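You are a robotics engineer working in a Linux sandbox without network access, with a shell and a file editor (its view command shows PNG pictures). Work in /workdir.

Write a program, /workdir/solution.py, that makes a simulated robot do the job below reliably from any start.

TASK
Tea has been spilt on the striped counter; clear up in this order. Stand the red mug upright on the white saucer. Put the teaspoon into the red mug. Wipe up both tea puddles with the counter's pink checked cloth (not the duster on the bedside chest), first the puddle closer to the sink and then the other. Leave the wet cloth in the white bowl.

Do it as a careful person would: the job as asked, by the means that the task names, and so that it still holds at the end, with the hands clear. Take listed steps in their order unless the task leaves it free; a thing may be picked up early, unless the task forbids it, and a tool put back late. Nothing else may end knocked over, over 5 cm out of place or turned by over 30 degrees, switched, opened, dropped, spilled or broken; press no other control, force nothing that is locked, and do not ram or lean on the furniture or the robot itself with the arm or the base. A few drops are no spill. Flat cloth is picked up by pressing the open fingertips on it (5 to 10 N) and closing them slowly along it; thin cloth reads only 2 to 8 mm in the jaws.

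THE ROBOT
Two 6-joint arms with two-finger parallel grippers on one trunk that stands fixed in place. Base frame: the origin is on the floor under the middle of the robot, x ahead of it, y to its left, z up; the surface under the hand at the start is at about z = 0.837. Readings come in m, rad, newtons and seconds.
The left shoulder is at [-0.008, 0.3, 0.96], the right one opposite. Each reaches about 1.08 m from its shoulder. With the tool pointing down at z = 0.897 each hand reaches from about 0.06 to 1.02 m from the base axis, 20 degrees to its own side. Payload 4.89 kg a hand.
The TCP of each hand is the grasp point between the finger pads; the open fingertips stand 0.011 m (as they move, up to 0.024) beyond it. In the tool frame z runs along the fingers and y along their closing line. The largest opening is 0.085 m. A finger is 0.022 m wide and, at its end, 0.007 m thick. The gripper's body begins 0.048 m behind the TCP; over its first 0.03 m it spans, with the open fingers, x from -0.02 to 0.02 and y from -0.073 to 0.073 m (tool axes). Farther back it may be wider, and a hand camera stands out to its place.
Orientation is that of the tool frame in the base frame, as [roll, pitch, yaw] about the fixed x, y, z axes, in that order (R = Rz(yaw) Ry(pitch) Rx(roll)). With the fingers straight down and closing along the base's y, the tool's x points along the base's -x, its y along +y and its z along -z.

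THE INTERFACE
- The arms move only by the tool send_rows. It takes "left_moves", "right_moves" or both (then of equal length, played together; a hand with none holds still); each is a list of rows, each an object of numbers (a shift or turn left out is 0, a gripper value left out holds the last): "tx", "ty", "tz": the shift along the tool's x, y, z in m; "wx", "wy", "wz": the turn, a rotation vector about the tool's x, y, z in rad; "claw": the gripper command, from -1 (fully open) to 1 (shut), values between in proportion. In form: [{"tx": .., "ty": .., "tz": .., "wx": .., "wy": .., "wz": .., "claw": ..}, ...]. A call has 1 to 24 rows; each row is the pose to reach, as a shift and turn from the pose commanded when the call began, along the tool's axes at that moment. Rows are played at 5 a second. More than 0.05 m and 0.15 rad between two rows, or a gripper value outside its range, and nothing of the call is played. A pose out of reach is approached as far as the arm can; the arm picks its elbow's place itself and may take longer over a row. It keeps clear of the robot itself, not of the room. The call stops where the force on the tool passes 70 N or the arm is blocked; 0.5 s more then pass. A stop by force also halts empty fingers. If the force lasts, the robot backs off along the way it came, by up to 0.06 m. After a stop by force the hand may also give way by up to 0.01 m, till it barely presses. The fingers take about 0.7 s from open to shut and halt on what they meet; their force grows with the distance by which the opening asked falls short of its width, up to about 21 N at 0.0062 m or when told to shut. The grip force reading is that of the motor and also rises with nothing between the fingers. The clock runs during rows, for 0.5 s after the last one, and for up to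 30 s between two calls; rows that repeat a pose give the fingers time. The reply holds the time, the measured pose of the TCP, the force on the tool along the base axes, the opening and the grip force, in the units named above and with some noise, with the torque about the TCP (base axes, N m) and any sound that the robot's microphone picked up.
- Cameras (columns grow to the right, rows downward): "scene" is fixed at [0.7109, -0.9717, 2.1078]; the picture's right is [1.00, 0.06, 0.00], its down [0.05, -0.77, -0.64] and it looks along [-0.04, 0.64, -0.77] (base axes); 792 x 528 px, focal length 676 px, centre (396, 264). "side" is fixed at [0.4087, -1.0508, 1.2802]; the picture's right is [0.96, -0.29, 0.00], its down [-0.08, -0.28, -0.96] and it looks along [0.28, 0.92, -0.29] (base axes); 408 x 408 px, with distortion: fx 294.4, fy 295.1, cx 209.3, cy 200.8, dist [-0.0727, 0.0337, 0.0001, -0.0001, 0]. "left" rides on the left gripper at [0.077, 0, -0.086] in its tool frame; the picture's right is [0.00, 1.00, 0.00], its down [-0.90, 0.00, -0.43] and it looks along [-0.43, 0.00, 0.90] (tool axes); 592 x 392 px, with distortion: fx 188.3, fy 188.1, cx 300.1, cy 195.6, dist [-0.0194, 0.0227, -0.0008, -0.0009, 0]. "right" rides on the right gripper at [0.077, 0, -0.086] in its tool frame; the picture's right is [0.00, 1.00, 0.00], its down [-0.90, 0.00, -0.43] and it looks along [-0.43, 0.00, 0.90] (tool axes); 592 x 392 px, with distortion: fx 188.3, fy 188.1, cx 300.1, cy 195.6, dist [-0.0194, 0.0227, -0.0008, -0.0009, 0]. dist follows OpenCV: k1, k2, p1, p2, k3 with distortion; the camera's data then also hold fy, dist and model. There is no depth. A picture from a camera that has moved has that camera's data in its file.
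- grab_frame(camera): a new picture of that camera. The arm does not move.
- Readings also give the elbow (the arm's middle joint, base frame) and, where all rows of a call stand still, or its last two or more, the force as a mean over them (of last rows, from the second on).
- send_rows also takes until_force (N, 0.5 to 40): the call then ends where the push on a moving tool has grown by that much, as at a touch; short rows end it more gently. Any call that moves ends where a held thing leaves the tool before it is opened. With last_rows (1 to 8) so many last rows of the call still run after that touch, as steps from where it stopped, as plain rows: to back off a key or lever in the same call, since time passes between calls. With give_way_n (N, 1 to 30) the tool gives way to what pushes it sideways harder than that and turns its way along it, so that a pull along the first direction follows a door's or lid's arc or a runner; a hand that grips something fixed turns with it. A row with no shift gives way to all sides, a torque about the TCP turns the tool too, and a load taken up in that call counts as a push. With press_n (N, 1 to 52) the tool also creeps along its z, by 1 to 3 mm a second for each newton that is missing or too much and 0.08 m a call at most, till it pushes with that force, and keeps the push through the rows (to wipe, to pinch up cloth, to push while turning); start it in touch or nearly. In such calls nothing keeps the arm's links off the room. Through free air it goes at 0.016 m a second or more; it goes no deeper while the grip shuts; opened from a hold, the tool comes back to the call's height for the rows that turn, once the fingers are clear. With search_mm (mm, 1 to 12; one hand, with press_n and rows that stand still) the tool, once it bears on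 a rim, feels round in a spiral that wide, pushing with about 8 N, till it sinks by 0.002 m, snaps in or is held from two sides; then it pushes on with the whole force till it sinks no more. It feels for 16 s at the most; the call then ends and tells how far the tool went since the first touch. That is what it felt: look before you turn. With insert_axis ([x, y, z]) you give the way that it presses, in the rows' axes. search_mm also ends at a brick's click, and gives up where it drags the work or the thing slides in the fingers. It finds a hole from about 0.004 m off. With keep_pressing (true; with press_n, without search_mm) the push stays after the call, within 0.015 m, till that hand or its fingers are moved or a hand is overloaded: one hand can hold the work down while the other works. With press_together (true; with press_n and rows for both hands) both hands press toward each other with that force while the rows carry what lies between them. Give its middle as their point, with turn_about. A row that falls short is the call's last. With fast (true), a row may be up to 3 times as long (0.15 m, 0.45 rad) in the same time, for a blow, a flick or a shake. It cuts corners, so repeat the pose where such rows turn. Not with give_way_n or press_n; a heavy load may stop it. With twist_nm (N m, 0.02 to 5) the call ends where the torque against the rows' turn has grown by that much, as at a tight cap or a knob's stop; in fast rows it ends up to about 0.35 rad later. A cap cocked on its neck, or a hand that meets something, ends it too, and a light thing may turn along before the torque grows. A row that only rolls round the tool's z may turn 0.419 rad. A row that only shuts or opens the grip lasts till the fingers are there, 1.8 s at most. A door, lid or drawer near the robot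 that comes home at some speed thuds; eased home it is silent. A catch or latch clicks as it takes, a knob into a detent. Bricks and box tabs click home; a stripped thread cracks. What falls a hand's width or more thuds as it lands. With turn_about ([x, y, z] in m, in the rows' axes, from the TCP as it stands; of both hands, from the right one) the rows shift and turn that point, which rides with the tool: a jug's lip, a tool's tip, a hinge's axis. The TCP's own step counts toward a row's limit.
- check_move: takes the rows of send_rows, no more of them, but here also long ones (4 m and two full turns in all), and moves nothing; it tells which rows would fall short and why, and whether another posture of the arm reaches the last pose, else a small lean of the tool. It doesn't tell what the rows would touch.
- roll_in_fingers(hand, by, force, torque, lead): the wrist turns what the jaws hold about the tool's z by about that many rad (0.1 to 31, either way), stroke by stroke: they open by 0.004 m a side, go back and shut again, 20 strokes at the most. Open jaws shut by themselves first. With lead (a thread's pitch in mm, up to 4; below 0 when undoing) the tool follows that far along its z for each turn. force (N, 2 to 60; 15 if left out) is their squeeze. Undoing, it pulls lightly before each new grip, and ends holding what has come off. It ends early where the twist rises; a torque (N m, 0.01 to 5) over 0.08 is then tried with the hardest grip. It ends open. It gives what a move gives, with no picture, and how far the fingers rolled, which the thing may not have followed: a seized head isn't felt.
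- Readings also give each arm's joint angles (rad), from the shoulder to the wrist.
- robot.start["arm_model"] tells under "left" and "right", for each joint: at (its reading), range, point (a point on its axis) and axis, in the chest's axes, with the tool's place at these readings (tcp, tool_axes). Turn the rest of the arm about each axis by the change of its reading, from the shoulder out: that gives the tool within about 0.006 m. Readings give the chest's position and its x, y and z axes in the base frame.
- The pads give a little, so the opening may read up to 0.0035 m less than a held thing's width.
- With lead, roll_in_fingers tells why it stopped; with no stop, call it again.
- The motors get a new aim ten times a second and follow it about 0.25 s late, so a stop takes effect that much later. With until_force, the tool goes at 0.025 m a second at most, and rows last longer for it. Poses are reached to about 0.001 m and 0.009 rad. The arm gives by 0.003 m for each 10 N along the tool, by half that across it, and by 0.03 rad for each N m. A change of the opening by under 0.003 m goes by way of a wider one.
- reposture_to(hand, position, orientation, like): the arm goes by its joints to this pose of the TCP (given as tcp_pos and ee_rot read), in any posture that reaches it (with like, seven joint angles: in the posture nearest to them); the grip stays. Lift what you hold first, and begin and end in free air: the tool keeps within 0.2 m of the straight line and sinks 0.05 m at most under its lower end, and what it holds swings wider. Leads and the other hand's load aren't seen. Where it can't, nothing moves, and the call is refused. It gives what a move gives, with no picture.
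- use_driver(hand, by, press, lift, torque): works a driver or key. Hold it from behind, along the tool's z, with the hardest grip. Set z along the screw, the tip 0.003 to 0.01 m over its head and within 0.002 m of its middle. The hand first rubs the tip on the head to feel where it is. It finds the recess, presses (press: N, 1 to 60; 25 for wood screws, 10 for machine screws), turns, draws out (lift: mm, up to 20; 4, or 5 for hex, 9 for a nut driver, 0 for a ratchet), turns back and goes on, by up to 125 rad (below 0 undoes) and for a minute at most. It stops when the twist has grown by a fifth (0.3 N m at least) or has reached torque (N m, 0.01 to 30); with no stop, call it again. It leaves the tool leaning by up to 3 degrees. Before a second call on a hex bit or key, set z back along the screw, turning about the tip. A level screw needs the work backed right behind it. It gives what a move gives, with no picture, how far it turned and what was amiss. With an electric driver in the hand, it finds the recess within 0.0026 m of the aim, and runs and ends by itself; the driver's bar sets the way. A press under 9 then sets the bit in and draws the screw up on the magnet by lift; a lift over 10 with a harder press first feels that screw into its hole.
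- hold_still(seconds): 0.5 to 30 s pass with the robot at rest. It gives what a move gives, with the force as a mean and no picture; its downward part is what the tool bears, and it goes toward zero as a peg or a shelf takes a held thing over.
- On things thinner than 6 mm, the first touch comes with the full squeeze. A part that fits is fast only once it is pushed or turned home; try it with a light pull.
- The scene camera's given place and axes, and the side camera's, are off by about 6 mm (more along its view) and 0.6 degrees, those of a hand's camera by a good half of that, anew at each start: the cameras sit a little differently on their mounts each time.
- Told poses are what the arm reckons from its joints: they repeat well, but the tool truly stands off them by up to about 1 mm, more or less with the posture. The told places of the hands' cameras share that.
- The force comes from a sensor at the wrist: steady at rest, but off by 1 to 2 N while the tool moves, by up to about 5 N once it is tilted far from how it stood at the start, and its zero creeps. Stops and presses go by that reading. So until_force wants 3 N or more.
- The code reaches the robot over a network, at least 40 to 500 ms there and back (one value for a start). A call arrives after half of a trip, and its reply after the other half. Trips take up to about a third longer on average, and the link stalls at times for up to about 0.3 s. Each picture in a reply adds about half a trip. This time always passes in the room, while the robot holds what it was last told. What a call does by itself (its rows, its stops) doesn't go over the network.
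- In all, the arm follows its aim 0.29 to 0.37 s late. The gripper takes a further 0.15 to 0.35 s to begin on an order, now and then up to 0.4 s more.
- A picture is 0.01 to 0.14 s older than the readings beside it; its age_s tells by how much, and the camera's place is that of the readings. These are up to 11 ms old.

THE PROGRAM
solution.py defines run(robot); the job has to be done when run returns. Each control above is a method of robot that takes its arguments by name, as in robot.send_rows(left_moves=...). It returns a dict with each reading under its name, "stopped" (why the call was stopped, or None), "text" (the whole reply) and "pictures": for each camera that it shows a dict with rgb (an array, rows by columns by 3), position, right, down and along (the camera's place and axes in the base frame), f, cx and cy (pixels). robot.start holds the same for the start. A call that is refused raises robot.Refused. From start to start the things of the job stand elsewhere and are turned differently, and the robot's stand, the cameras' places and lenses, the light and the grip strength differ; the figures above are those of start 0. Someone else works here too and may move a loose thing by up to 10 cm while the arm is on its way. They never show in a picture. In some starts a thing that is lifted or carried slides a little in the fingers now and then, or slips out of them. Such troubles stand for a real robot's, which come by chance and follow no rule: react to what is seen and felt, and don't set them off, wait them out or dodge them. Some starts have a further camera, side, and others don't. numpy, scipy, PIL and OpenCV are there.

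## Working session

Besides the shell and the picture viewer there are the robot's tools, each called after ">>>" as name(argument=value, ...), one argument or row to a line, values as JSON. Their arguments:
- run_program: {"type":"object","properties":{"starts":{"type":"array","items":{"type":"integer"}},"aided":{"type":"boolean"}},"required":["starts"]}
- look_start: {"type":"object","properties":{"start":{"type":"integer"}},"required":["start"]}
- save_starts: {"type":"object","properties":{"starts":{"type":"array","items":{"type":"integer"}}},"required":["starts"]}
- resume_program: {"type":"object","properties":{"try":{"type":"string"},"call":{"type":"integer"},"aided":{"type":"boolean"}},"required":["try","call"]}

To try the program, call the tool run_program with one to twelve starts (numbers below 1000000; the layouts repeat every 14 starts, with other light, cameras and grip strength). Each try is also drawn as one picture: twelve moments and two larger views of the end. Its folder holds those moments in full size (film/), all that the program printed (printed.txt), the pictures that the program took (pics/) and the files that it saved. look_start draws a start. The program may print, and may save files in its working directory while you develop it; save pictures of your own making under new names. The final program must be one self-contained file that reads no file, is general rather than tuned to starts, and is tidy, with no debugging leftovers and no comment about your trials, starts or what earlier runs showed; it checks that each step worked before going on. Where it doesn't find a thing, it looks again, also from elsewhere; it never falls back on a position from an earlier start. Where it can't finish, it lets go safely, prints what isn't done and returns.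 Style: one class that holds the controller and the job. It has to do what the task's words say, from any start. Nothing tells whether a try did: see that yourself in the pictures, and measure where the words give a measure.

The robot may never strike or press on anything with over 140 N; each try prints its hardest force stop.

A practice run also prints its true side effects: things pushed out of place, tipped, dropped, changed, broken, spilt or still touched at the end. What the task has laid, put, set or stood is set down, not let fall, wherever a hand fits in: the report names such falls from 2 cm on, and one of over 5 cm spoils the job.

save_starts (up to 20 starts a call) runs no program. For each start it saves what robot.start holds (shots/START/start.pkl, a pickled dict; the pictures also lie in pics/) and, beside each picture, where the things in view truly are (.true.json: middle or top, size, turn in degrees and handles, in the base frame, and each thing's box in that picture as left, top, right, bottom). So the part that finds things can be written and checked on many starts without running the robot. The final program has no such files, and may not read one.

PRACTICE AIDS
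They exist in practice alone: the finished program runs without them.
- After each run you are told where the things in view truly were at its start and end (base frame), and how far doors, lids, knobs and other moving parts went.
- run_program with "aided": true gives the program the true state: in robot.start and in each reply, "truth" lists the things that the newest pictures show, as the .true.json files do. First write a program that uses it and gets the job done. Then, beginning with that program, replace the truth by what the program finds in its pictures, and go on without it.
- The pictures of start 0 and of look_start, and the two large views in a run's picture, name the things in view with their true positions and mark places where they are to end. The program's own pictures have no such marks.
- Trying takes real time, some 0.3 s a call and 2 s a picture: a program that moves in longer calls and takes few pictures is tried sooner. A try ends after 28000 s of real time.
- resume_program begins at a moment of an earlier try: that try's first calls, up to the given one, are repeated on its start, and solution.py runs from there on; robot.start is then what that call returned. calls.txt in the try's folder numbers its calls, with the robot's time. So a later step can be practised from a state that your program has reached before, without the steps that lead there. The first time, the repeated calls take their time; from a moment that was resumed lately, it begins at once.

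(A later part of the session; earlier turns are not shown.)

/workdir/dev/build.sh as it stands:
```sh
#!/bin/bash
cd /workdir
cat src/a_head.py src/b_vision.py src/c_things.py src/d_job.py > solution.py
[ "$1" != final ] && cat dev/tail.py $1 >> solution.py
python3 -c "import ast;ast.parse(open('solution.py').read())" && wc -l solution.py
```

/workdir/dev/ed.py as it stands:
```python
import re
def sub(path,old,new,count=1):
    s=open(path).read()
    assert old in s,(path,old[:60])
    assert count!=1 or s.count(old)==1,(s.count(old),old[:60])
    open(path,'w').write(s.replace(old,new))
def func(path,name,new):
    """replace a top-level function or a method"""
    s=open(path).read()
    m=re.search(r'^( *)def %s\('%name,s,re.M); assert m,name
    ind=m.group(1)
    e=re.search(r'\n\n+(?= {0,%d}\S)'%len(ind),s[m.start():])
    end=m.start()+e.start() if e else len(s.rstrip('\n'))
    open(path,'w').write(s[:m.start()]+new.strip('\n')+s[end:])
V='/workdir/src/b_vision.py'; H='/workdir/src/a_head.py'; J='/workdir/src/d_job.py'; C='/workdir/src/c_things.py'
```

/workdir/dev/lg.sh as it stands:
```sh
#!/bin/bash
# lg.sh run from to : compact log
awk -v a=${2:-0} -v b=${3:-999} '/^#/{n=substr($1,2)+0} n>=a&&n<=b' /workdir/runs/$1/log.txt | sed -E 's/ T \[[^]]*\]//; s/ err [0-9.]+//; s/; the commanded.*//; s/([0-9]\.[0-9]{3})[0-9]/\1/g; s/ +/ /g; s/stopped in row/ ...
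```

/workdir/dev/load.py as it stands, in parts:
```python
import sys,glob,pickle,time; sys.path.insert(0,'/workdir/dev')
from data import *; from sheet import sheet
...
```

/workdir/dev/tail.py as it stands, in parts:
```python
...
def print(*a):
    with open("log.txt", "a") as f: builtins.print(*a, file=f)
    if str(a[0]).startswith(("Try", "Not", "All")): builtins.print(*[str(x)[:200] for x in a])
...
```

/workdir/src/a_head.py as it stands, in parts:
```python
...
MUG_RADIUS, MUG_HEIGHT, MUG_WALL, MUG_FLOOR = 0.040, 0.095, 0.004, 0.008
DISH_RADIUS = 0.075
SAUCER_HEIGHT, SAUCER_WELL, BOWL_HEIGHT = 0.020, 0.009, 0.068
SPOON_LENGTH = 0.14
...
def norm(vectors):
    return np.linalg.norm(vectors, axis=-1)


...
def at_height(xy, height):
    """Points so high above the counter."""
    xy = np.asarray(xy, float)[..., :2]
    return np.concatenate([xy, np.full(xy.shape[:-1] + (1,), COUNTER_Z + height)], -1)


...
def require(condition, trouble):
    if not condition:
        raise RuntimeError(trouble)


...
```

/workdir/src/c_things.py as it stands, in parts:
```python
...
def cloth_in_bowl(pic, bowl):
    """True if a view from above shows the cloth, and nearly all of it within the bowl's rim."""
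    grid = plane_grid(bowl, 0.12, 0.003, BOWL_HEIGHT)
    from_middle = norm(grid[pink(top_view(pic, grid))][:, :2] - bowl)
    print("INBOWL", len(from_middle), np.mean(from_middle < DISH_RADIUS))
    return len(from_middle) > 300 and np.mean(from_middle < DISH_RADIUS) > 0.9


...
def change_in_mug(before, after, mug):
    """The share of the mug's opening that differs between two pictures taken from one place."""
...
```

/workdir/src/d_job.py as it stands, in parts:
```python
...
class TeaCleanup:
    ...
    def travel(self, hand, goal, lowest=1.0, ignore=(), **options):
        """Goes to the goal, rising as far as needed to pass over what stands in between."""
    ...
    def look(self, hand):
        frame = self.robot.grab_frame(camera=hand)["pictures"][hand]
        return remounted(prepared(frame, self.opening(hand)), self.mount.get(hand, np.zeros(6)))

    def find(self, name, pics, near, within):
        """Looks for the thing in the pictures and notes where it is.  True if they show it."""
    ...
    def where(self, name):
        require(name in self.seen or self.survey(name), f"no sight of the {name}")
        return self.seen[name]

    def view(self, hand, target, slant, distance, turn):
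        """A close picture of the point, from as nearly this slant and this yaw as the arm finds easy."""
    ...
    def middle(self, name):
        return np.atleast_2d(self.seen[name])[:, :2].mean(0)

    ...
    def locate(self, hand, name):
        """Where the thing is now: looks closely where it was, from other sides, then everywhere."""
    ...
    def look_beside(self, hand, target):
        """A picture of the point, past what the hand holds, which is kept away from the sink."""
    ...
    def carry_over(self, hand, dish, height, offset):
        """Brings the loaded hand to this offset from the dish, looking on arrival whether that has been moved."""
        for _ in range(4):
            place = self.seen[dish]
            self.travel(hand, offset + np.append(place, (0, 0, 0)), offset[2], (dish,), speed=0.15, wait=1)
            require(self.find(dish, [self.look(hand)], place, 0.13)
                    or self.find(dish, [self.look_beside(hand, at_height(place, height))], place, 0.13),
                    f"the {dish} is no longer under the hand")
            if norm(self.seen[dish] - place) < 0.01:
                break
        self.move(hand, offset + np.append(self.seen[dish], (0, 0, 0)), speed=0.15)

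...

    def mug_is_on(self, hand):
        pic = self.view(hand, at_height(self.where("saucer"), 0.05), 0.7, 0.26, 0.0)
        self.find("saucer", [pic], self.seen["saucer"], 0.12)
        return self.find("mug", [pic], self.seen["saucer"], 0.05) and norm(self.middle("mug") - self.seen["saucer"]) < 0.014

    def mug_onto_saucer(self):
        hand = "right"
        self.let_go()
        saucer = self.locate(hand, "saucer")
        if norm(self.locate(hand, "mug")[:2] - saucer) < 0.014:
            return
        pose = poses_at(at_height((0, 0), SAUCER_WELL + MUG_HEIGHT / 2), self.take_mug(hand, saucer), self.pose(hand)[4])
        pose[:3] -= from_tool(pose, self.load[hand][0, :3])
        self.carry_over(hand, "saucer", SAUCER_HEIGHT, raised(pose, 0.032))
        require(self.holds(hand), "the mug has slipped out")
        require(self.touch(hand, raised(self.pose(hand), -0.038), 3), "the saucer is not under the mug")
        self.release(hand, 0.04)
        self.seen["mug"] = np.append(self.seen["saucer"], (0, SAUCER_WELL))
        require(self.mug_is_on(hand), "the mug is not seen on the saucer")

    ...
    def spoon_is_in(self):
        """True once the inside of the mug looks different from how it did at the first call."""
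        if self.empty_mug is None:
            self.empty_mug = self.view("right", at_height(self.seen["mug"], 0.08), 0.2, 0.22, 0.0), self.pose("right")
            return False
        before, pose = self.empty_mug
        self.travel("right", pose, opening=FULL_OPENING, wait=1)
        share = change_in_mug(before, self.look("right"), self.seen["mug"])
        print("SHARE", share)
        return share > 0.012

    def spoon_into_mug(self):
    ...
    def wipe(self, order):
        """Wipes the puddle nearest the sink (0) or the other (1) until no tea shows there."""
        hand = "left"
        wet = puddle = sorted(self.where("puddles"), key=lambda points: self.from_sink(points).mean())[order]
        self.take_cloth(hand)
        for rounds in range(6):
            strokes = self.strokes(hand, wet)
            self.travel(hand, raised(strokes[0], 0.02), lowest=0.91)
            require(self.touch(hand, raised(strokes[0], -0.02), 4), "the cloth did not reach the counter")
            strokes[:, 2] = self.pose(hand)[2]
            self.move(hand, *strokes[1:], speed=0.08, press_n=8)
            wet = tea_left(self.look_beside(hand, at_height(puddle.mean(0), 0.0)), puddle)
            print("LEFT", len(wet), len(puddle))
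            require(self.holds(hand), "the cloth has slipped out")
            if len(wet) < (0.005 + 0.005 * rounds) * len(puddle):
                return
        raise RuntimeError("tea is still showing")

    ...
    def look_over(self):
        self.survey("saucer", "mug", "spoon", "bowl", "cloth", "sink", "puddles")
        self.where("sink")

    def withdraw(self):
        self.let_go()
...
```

View /tmp/q.png

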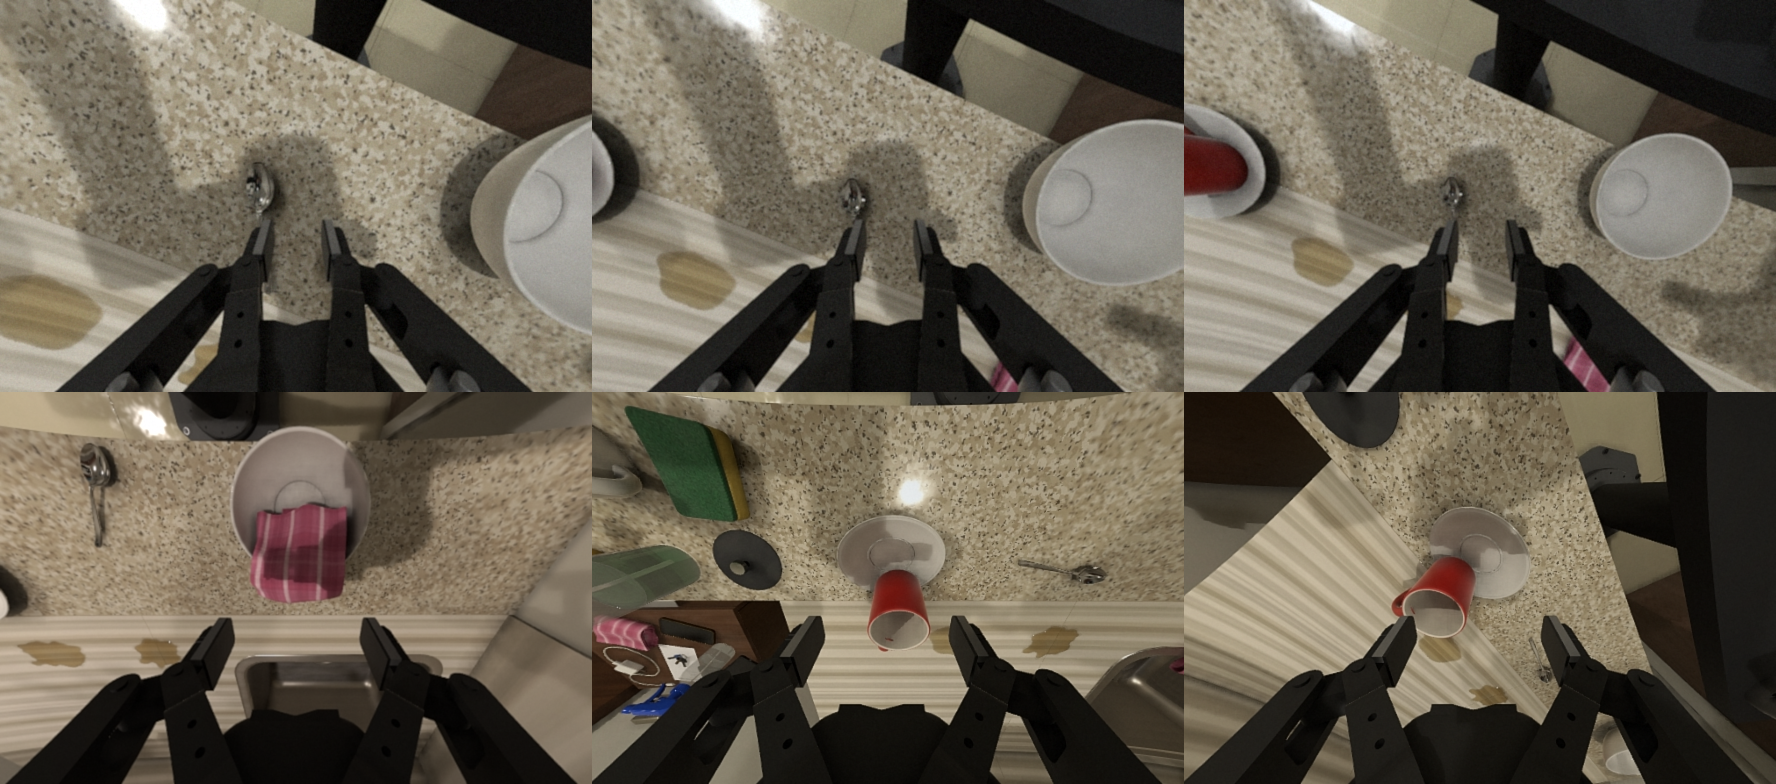

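```bash
cd /workdir/dev && cat > /tmp/e.py <<'E'
import sys; sys.path.insert(0,'/workdir/dev')
from ed import *
sub(J,'''        share = change_in_mug(before, self.look("right"), self.seen["mug"])
        print("SHARE", share)
        return share > 0.012
''','''        return change_in_mug(before, self.look("right"), self.seen["mug"]) > 0.012
''')
sub(J,'''            print("LEFT", len(wet), len(puddle))
''','')
sub(C,'''    print("INBOWL", len(from_middle), np.mean(from_middle < DISH_RADIUS))
''','')
sub(J,'''            place = self.seen[dish]
            self.travel(hand, offset + np.append(place, (0, 0, 0)), offset[2], (dish,), speed=0.15, wait=1)
            require(self.find(dish, [self.look(hand)], place, 0.13)
                    or self.find(dish, [self.look_beside(hand, at_height(place, height))], place, 0.13),
                    f"the {dish} is no longer under the hand")
''','''            place = self.seen[dish]
            self.travel(hand, offset + np.append(place, (0, 0, 0)), offset[2], (dish,), speed=0.15, wait=1)
            if not (self.find(dish, [self.look(hand)], place, 0.13)
                    or self.find(dish, [self.look_beside(hand, at_height(place, height))], place, 0.13)):
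                del self.seen[dish]
                raise RuntimeError(f"the {dish} is no longer under the hand")
''')
sub(J,'''        saucer = self.locate(hand, "saucer")
        if norm(self.locate(hand, "mug")[:2] - saucer) < 0.014:
            return
''','''        saucer = self.seen["saucer"] if "saucer" in self.seen else self.locate(hand, "saucer")
        if norm(self.locate(hand, "mug")[:2] - saucer) < DISH_RADIUS and self.mug_is_on(hand):
            return
''')
sub(J,'''        self.where("sink")
''','''        self.where("sink")
        self.locate("right", "saucer")
''')
s=open('/workdir/dev/tail.py').read()
s+='''
def _log(name, text):
    f = globals()[name]
    def g(*a):
        r = f(*a); print(text(r, *a)); return r
    globals()[name] = g
_log("change_in_mug", lambda r, *a: "SHARE %.4f" % r)
_log("tea_left", lambda r, pic, puddle: "LEFT %d %d" % (len(r), len(puddle)))
_log("cloth_in_bowl", lambda r, *a: "INBOWL %s" % r)
'''
open('/workdir/dev/tail.py','w').write(s)
E
python3 /tmp/e.py; cd ..; grep -n "slipped\|did not come\|no firm" runs/0*/printed.txt | head -20; grep -B8 "did not come up\|slipped out" runs/01[0-3]_start1/log.txt | cut -c1-190 | head -60
```

```text
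runs/011_start13/printed.txt:1:Trying to put the spoon into the mug: the spoon did not come up with the fingers
runs/011_start17/printed.txt:1:Trying to put the spoon into the mug: the fingers have no firm hold on the spoon
runs/011_start4/printed.txt:1:Trying to put the spoon into the mug: the spoon did not come up with the fingers
runs/012_start1/printed.txt:1:All 0.012:ok6.7 0.036:ok8.0 0.000:ok6.0 0.012:ok6.7 0.036:ok8.0 0.000:ok6.0 0.012:did not come u 0.036:ok8.0 0.000:ok6.0
runs/012_start10/printed.txt:1:All 0.012:ok6.4 0.036:ok8.0 0.000:ok6.0 0.012:ok6.8 0.036:ok8.0 0.000:ok6.0 0.012:ok6.8 0.036:s have no firm 0.000:ok6.0
runs/012_start2/printed.txt:1:All 0.012:ok6.8 0.036: row 3 (left h 0.000:ok6.5 0.012:did not come u 0.036:ok8.5 0.000:ok6.5 0.012:ok7.2 0.036:ok2.3 0.000:ok6.5
```

```bash
cd /workdir && dev/build.sh dev/inject.py
```

```text
1180 solution.py
```

>>> run_program(
  starts=[33,38],
  aided=true,
)

```text
start 33: the program ran to its end; ended at 96 s after 58 calls; force stops 0; side effects: none; picture: runs/015_start33/film.png
truly, at the start (base frame, m): mug middle [0.865, -0.213, 0.884], turned -11.0 degrees; saucer middle [0.484, -0.306, 0.847], turned 136.0 degrees; teaspoon middle [0.516, -0.035, 0.844], turned 80.0 degrees; checked cloth middle [0.662, 0.313, 0.847], its own corners [[0.591, 0.263, 0.848], [0.587, 0.345, 0.842], [0.587, 0.347, 0.855], [0.584, 0.28, 0.852]], 19% lying open; cereal bowl middle [0.449, 0.356, 0.871], turned 17.0 degrees; cleaner spray head middle [0.492, -0.633, 0.953], turned -20.0 degrees; cleaner spray trigger middle [0.47, -0.625, 1.014], turned to -0.0 degrees (shut 0.0, open 22.0); sink plug middle [0.505, -0.529, 0.851], turned -90.0 degrees; sponge middle [0.39, -0.529, 0.853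]; cleaner spray bottle middle [0.51, -0.639, 0.921], turned -20.0 degrees
truly, at the end (base frame, m): mug middle [0.498, -0.308, 0.891], turned -26.0 degrees; saucer middle [0.482, -0.305, 0.847], turned 135.0 degrees; teaspoon middle [0.516, -0.035, 0.844], turned 80.0 degrees; checked cloth middle [0.662, 0.313, 0.847], its own corners [[0.591, 0.263, 0.848], [0.587, 0.345, 0.842], [0.587, 0.347, 0.855], [0.584, 0.28, 0.852]], 19% lying open; cereal bowl middle [0.449, 0.356, 0.871], turned 17.0 degrees; cleaner spray head middle [0.492, -0.633, 0.953], turned -20.0 degrees; nozzle cap middle [0.515, -0.739, 1.031], turned -110.0 degrees; cleaner spray bottle middle [0.51, -0.639, 0.921], turned -20.0 degrees; washing-up liquid middle [0.515, -0.739, 0.935], turned -110.0 degrees; mug middle [0.388, -0.632, 0.884], turned 70.0 degrees; tumbler middle [0.39, -0.746, 0.883], turned -90.0 degrees; sponge middle [0.39, -0.529, 0.853]; sink plug middle [0.505, -0.529, 0.851], turned -90.0 degrees
truly, parts that move: cleaner spray trigger turns from 0 (shut) to 22 (open) degrees: -0 at the start, -0 to -0 on the way, -0 at the end; tap nozzle turns from 0 (shut) to 28 (open) degrees: -0 at the start, -0 to -0 on the way, -0 at the end; top counter drawer slides from 0 (shut) to 380 (open) mm: 0 at the start, 0 to 0 on the way, 0 at the end
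Trying ('mug', 'carry_over', 0.84)
Trying to stand the mug on the saucer: injected slip
All done.

start 38: the program ran to its end; ended at 78 s after 44 calls; force stops 0; side effects: mug was let fall 3 cm into its place; picture: runs/015_start38/film.png
truly, at the start (base frame, m): mug middle [0.987, -0.377, 0.884], turned 34.0 degrees; saucer middle [0.474, -0.293, 0.847], turned -24.0 degrees; teaspoon middle [0.39, 0.007, 0.844], turned -51.0 degrees; checked cloth middle [0.662, 0.363, 0.847], its own corners [[0.591, 0.313, 0.848], [0.587, 0.395, 0.842], [0.587, 0.397, 0.855], [0.584, 0.33, 0.852]], 19% lying open; cereal bowl middle [0.434, 0.286, 0.871], turned 145.0 degrees; cleaner spray trigger middle [0.47, -0.598, 1.014], turned to -0.0 degrees (shut 0.0, open 22.0); cleaner spray head middle [0.492, -0.606, 0.953], turned -20.0 degrees; nozzle cap middle [0.515, -0.712, 1.031], turned -110.0 degrees; mug middle [0.388, -0.605, 0.884], turned 70.0 degrees; cleaner spray bottle middle [0.51, -0.612, 0.921], turned -20.0 degrees; washing-up liquid middle [0.515, -0.712, 0.935], turned -110.0 degrees; tumbler middle [0.39, -0.719, 0.883], turned -90.0 degrees; sponge middle [0.39, -0.502, 0.853]; sink plug middle [0.505, -0.502, 0.851], turned -90.0 degrees
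truly, at the end (base frame, m): mug middle [0.503, -0.287, 0.895], turned 37.0 degrees; saucer middle [0.474, -0.293, 0.847], turned -24.0 degrees; teaspoon middle [0.39, 0.007, 0.844], turned -51.0 degrees; checked cloth middle [0.662, 0.363, 0.847], its own corners [[0.591, 0.313, 0.848], [0.587, 0.395, 0.842], [0.587, 0.397, 0.855], [0.584, 0.33, 0.852]], 19% lying open; cereal bowl middle [0.434, 0.286, 0.871], turned 145.0 degrees; cleaner spray head middle [0.492, -0.606, 0.953], turned -20.0 degrees; cleaner spray trigger middle [0.47, -0.598, 1.014], turned to -0.0 degrees (shut 0.0, open 22.0); nozzle cap middle [0.515, -0.712, 1.031], turned -110.0 degrees; cleaner spray bottle middle [0.51, -0.612, 0.921], turned -20.0 degrees; washing-up liquid middle [0.515, -0.712, 0.935], turned -110.0 degrees; mug middle [0.388, -0.605, 0.884], turned 70.0 degrees; tumbler middle [0.39, -0.719, 0.883], turned -90.0 degrees; sponge middle [0.39, -0.502, 0.853]; sink plug middle [0.505, -0.502, 0.851], turned -90.0 degrees
truly, parts that move: cleaner spray trigger turns from 0 (shut) to 22 (open) degrees: -0 at the start, -0 to -0 on the way, -0 at the end; tap nozzle turns from 0 (shut) to 28 (open) degrees: -0 at the start, -0 to -0 on the way, -0 at the end; top counter drawer slides from 0 (shut) to 380 (open) mm: 0 at the start, 0 to 0 on the way, 0 at the end
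Trying ('mug', 'carry_over', 0.92)
Trying to stand the mug on the saucer: injected slip
All done.
```

```bash
cd /workdir && dev/lg.sh 015_start38 36 50; cat > /tmp/d.py <<'E'
import glob,re,numpy as np
out=[]
for f in sorted(glob.glob('/workdir/runs/01[0134]*/log.txt')):
    L=open(f).read().split('\n')
    for a,b in zip(L,L[1:]):
        if 'find saucer' in a and 'find mug' in b and '0.009 ]' in b.replace('0.009]','0.009 ]'):
            g=lambda s:np.array([float(x) for x in re.findall(r'-?\d+\.\d*',s)])
            if 'None' in a: out.append((f.split('/')[-2],'nosaucer')); continue
            A,B=g(a),g(b); d=B[:2]-A[:2]; t=1000*d-(B[4:6]-A[2:4])
            out.append((f.split('/')[-2],round(1000*np.linalg.norm(d),1),round(np.linalg.norm(t),1)))
print([tuple(map(str,o)) for o in out])
E
python3 /tmp/d.py
```

```text
#36 67.8 r release<let_go [ 0.501 -0.263 0.967 -0.004 0.293 ] F [-0.4, -0.4, -0.8] o 0.04 0.1 
#37 69.3 r release<let_go [ 0.501 -0.263 1.037 -0.004 0.293 ] F [-0.2, -0.4, -0.6] o 0.04 0.1 
#38 71.1 r travel<view [ 0.447 -0.277 1.041 -0.398 0.454 ] F [-0.6, -0.8, -0.8] o 0.085 0.0 
#39 look right
 TRUE mug [0.503, -0.287, 0.895] 37.0 6
 find mug [ 0.499 -0.299 0.558 0. ] ERR [11. -1.9] -5 deg
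#40 72.8 r travel<view [ 0.424 -0.261 1.041 -0.597 0.451 ] F [-0.1, -1.1, -0.5] o 0.085 0.0 
#41 look right
 find saucer [ 0.474 -0.295] ERR [ 0.7 -2.3]
 find mug [ 0.481 -0.296 0.558 0.009 ] ERR [-6.8 1.5] -5 deg
#42 74.4 r travel<view [ 0.424 -0.260 1.041 -0.605 0.447 ] F [-0.3, -0.5, -1.0] o 0.085 0.1 
#43 look right
 find saucer [ 0.475 -0.295] ERR [ 1.2 -2.7]
 find mug [ 0.482 -0.296 0.558 0.009 ] ERR [-6.5 1.7] -5 deg
#44 77.7 r rest<withdraw [ 0.450 -0.620 1.250 0.003 0.009 ] F [0.0, 0.0, -0.2] o 0.085 0.1 
All done.
[('011_start13', '4.5', '4.0'), ('011_start13', '4.5', '4.0'), ('011_start14', '1.5', '3.4'), ('011_start14', '1.4', '3.5'), ('011_start15', '2.2', '3.9'), ('011_start15', '2.0', '3.9'), ('011_start16', '0.4', '3.6'), ('011_start16', '0.6', '3.6'), ('011_start17', '5.1', '4.4'), ('011_start17', '5.3', '4.4'), ('011_start19', '1.3', '1.9'), ('011_start19', '4.0', '1.9'), ('011_start24', '4.8', '2.8'), ('011_start24', '4.6', '2.8'), ('011_start4', '6.3', '7.6'), ('011_start4', '6.5', '7.6'), ('011_start7', '2.0', '1.9'), ('011_start7', '1.9', '1.9'), ('011_start8', '3.6', '4.1'), ('011_start8', '3.5', '4.1'), ('011_start9', '3.9', '2.0'), ('011_start9', '3.4', '2.1'), ('013_start1', '0.6', '2.3'), ('013_start1', '0.8', '2.3'), ('013_start13', '6.1', '5.5'), ('013_start13', '5.5', '5.5'), ('013_start2', '4.5', '4.2'), ('013_start2', '8.3', '7.7'), ('013_start20', '4.2', '5.2'), ('013_start20', '3.8', '4.6'), ('013_start21', '3.0', '3.1'), ('013_start21', '2.5', '3.1'), ('013_start22', '1.0', '2.1'), ('013_start22', '1.0', '2.0'), ('013_start23', '5.4', '4.3'), ('013_start23', '7.7', '6.0'), ('013_start25', '4.6', '2.6'), ('013_start25', '2.0', '2.6'), ('013_start26', '6.0', '5.0'), ('013_start26', '9.0', '8.2'), ('013_start4', '4.8', '9.3'), ('013_start4',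 '4.8', '9.3'), ('014_start28', '4.2', '5.6'), ('014_start28', '4.1', '5.6'), ('014_start34', '4.9', '3.5'), ('014_start34', '4.4', '3.5'), ('014_start35', '0.7', '4.2'), ('014_start35', '4.3', '4.5'), ('014_start36', '4.6', '1.9'), ('014_start36', '4.2', '1.9'), ('014_start38', '13.9', '10.0')]
```

```bash
cd /workdir && python3 - <<'E'
import sys; sys.path.insert(0,'/workdir/dev')
from ed import *
sub(J,'''- saucer) < DISH_RADIUS and self.mug_is_on(hand):''','''- saucer) < MUG_PLAY and self.mug_is_on(hand):''')
func(J,'mug_is_on','''
    def mug_is_on(self, hand):
        pic = self.view(hand, at_height(self.where("saucer"), 0.05), 0.7, 0.26, 0.0)
        self.find("saucer", [pic], self.seen["saucer"], 0.12)
        saucer = self.seen["saucer"]
        return self.find("mug", [pic], saucer, 0.05) and norm(self.middle("mug") - saucer) < MUG_PLAY
''')
sub(H,'''DISH_RADIUS = 0.075
''','''MUG_PLAY = 0.014  # how far from the saucer's middle the mug may stand
DISH_RADIUS = 0.075
''')
E
dev/build.sh; awk 'length>120{print FILENAME": "FNR": "length}' src/*; python3 -m pyflakes --version 2>/dev/null
```

```text
1144 solution.py
src/b_vision.py: 172: 121
src/d_job.py: 100: 122
src/d_job.py: 274: 121
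```

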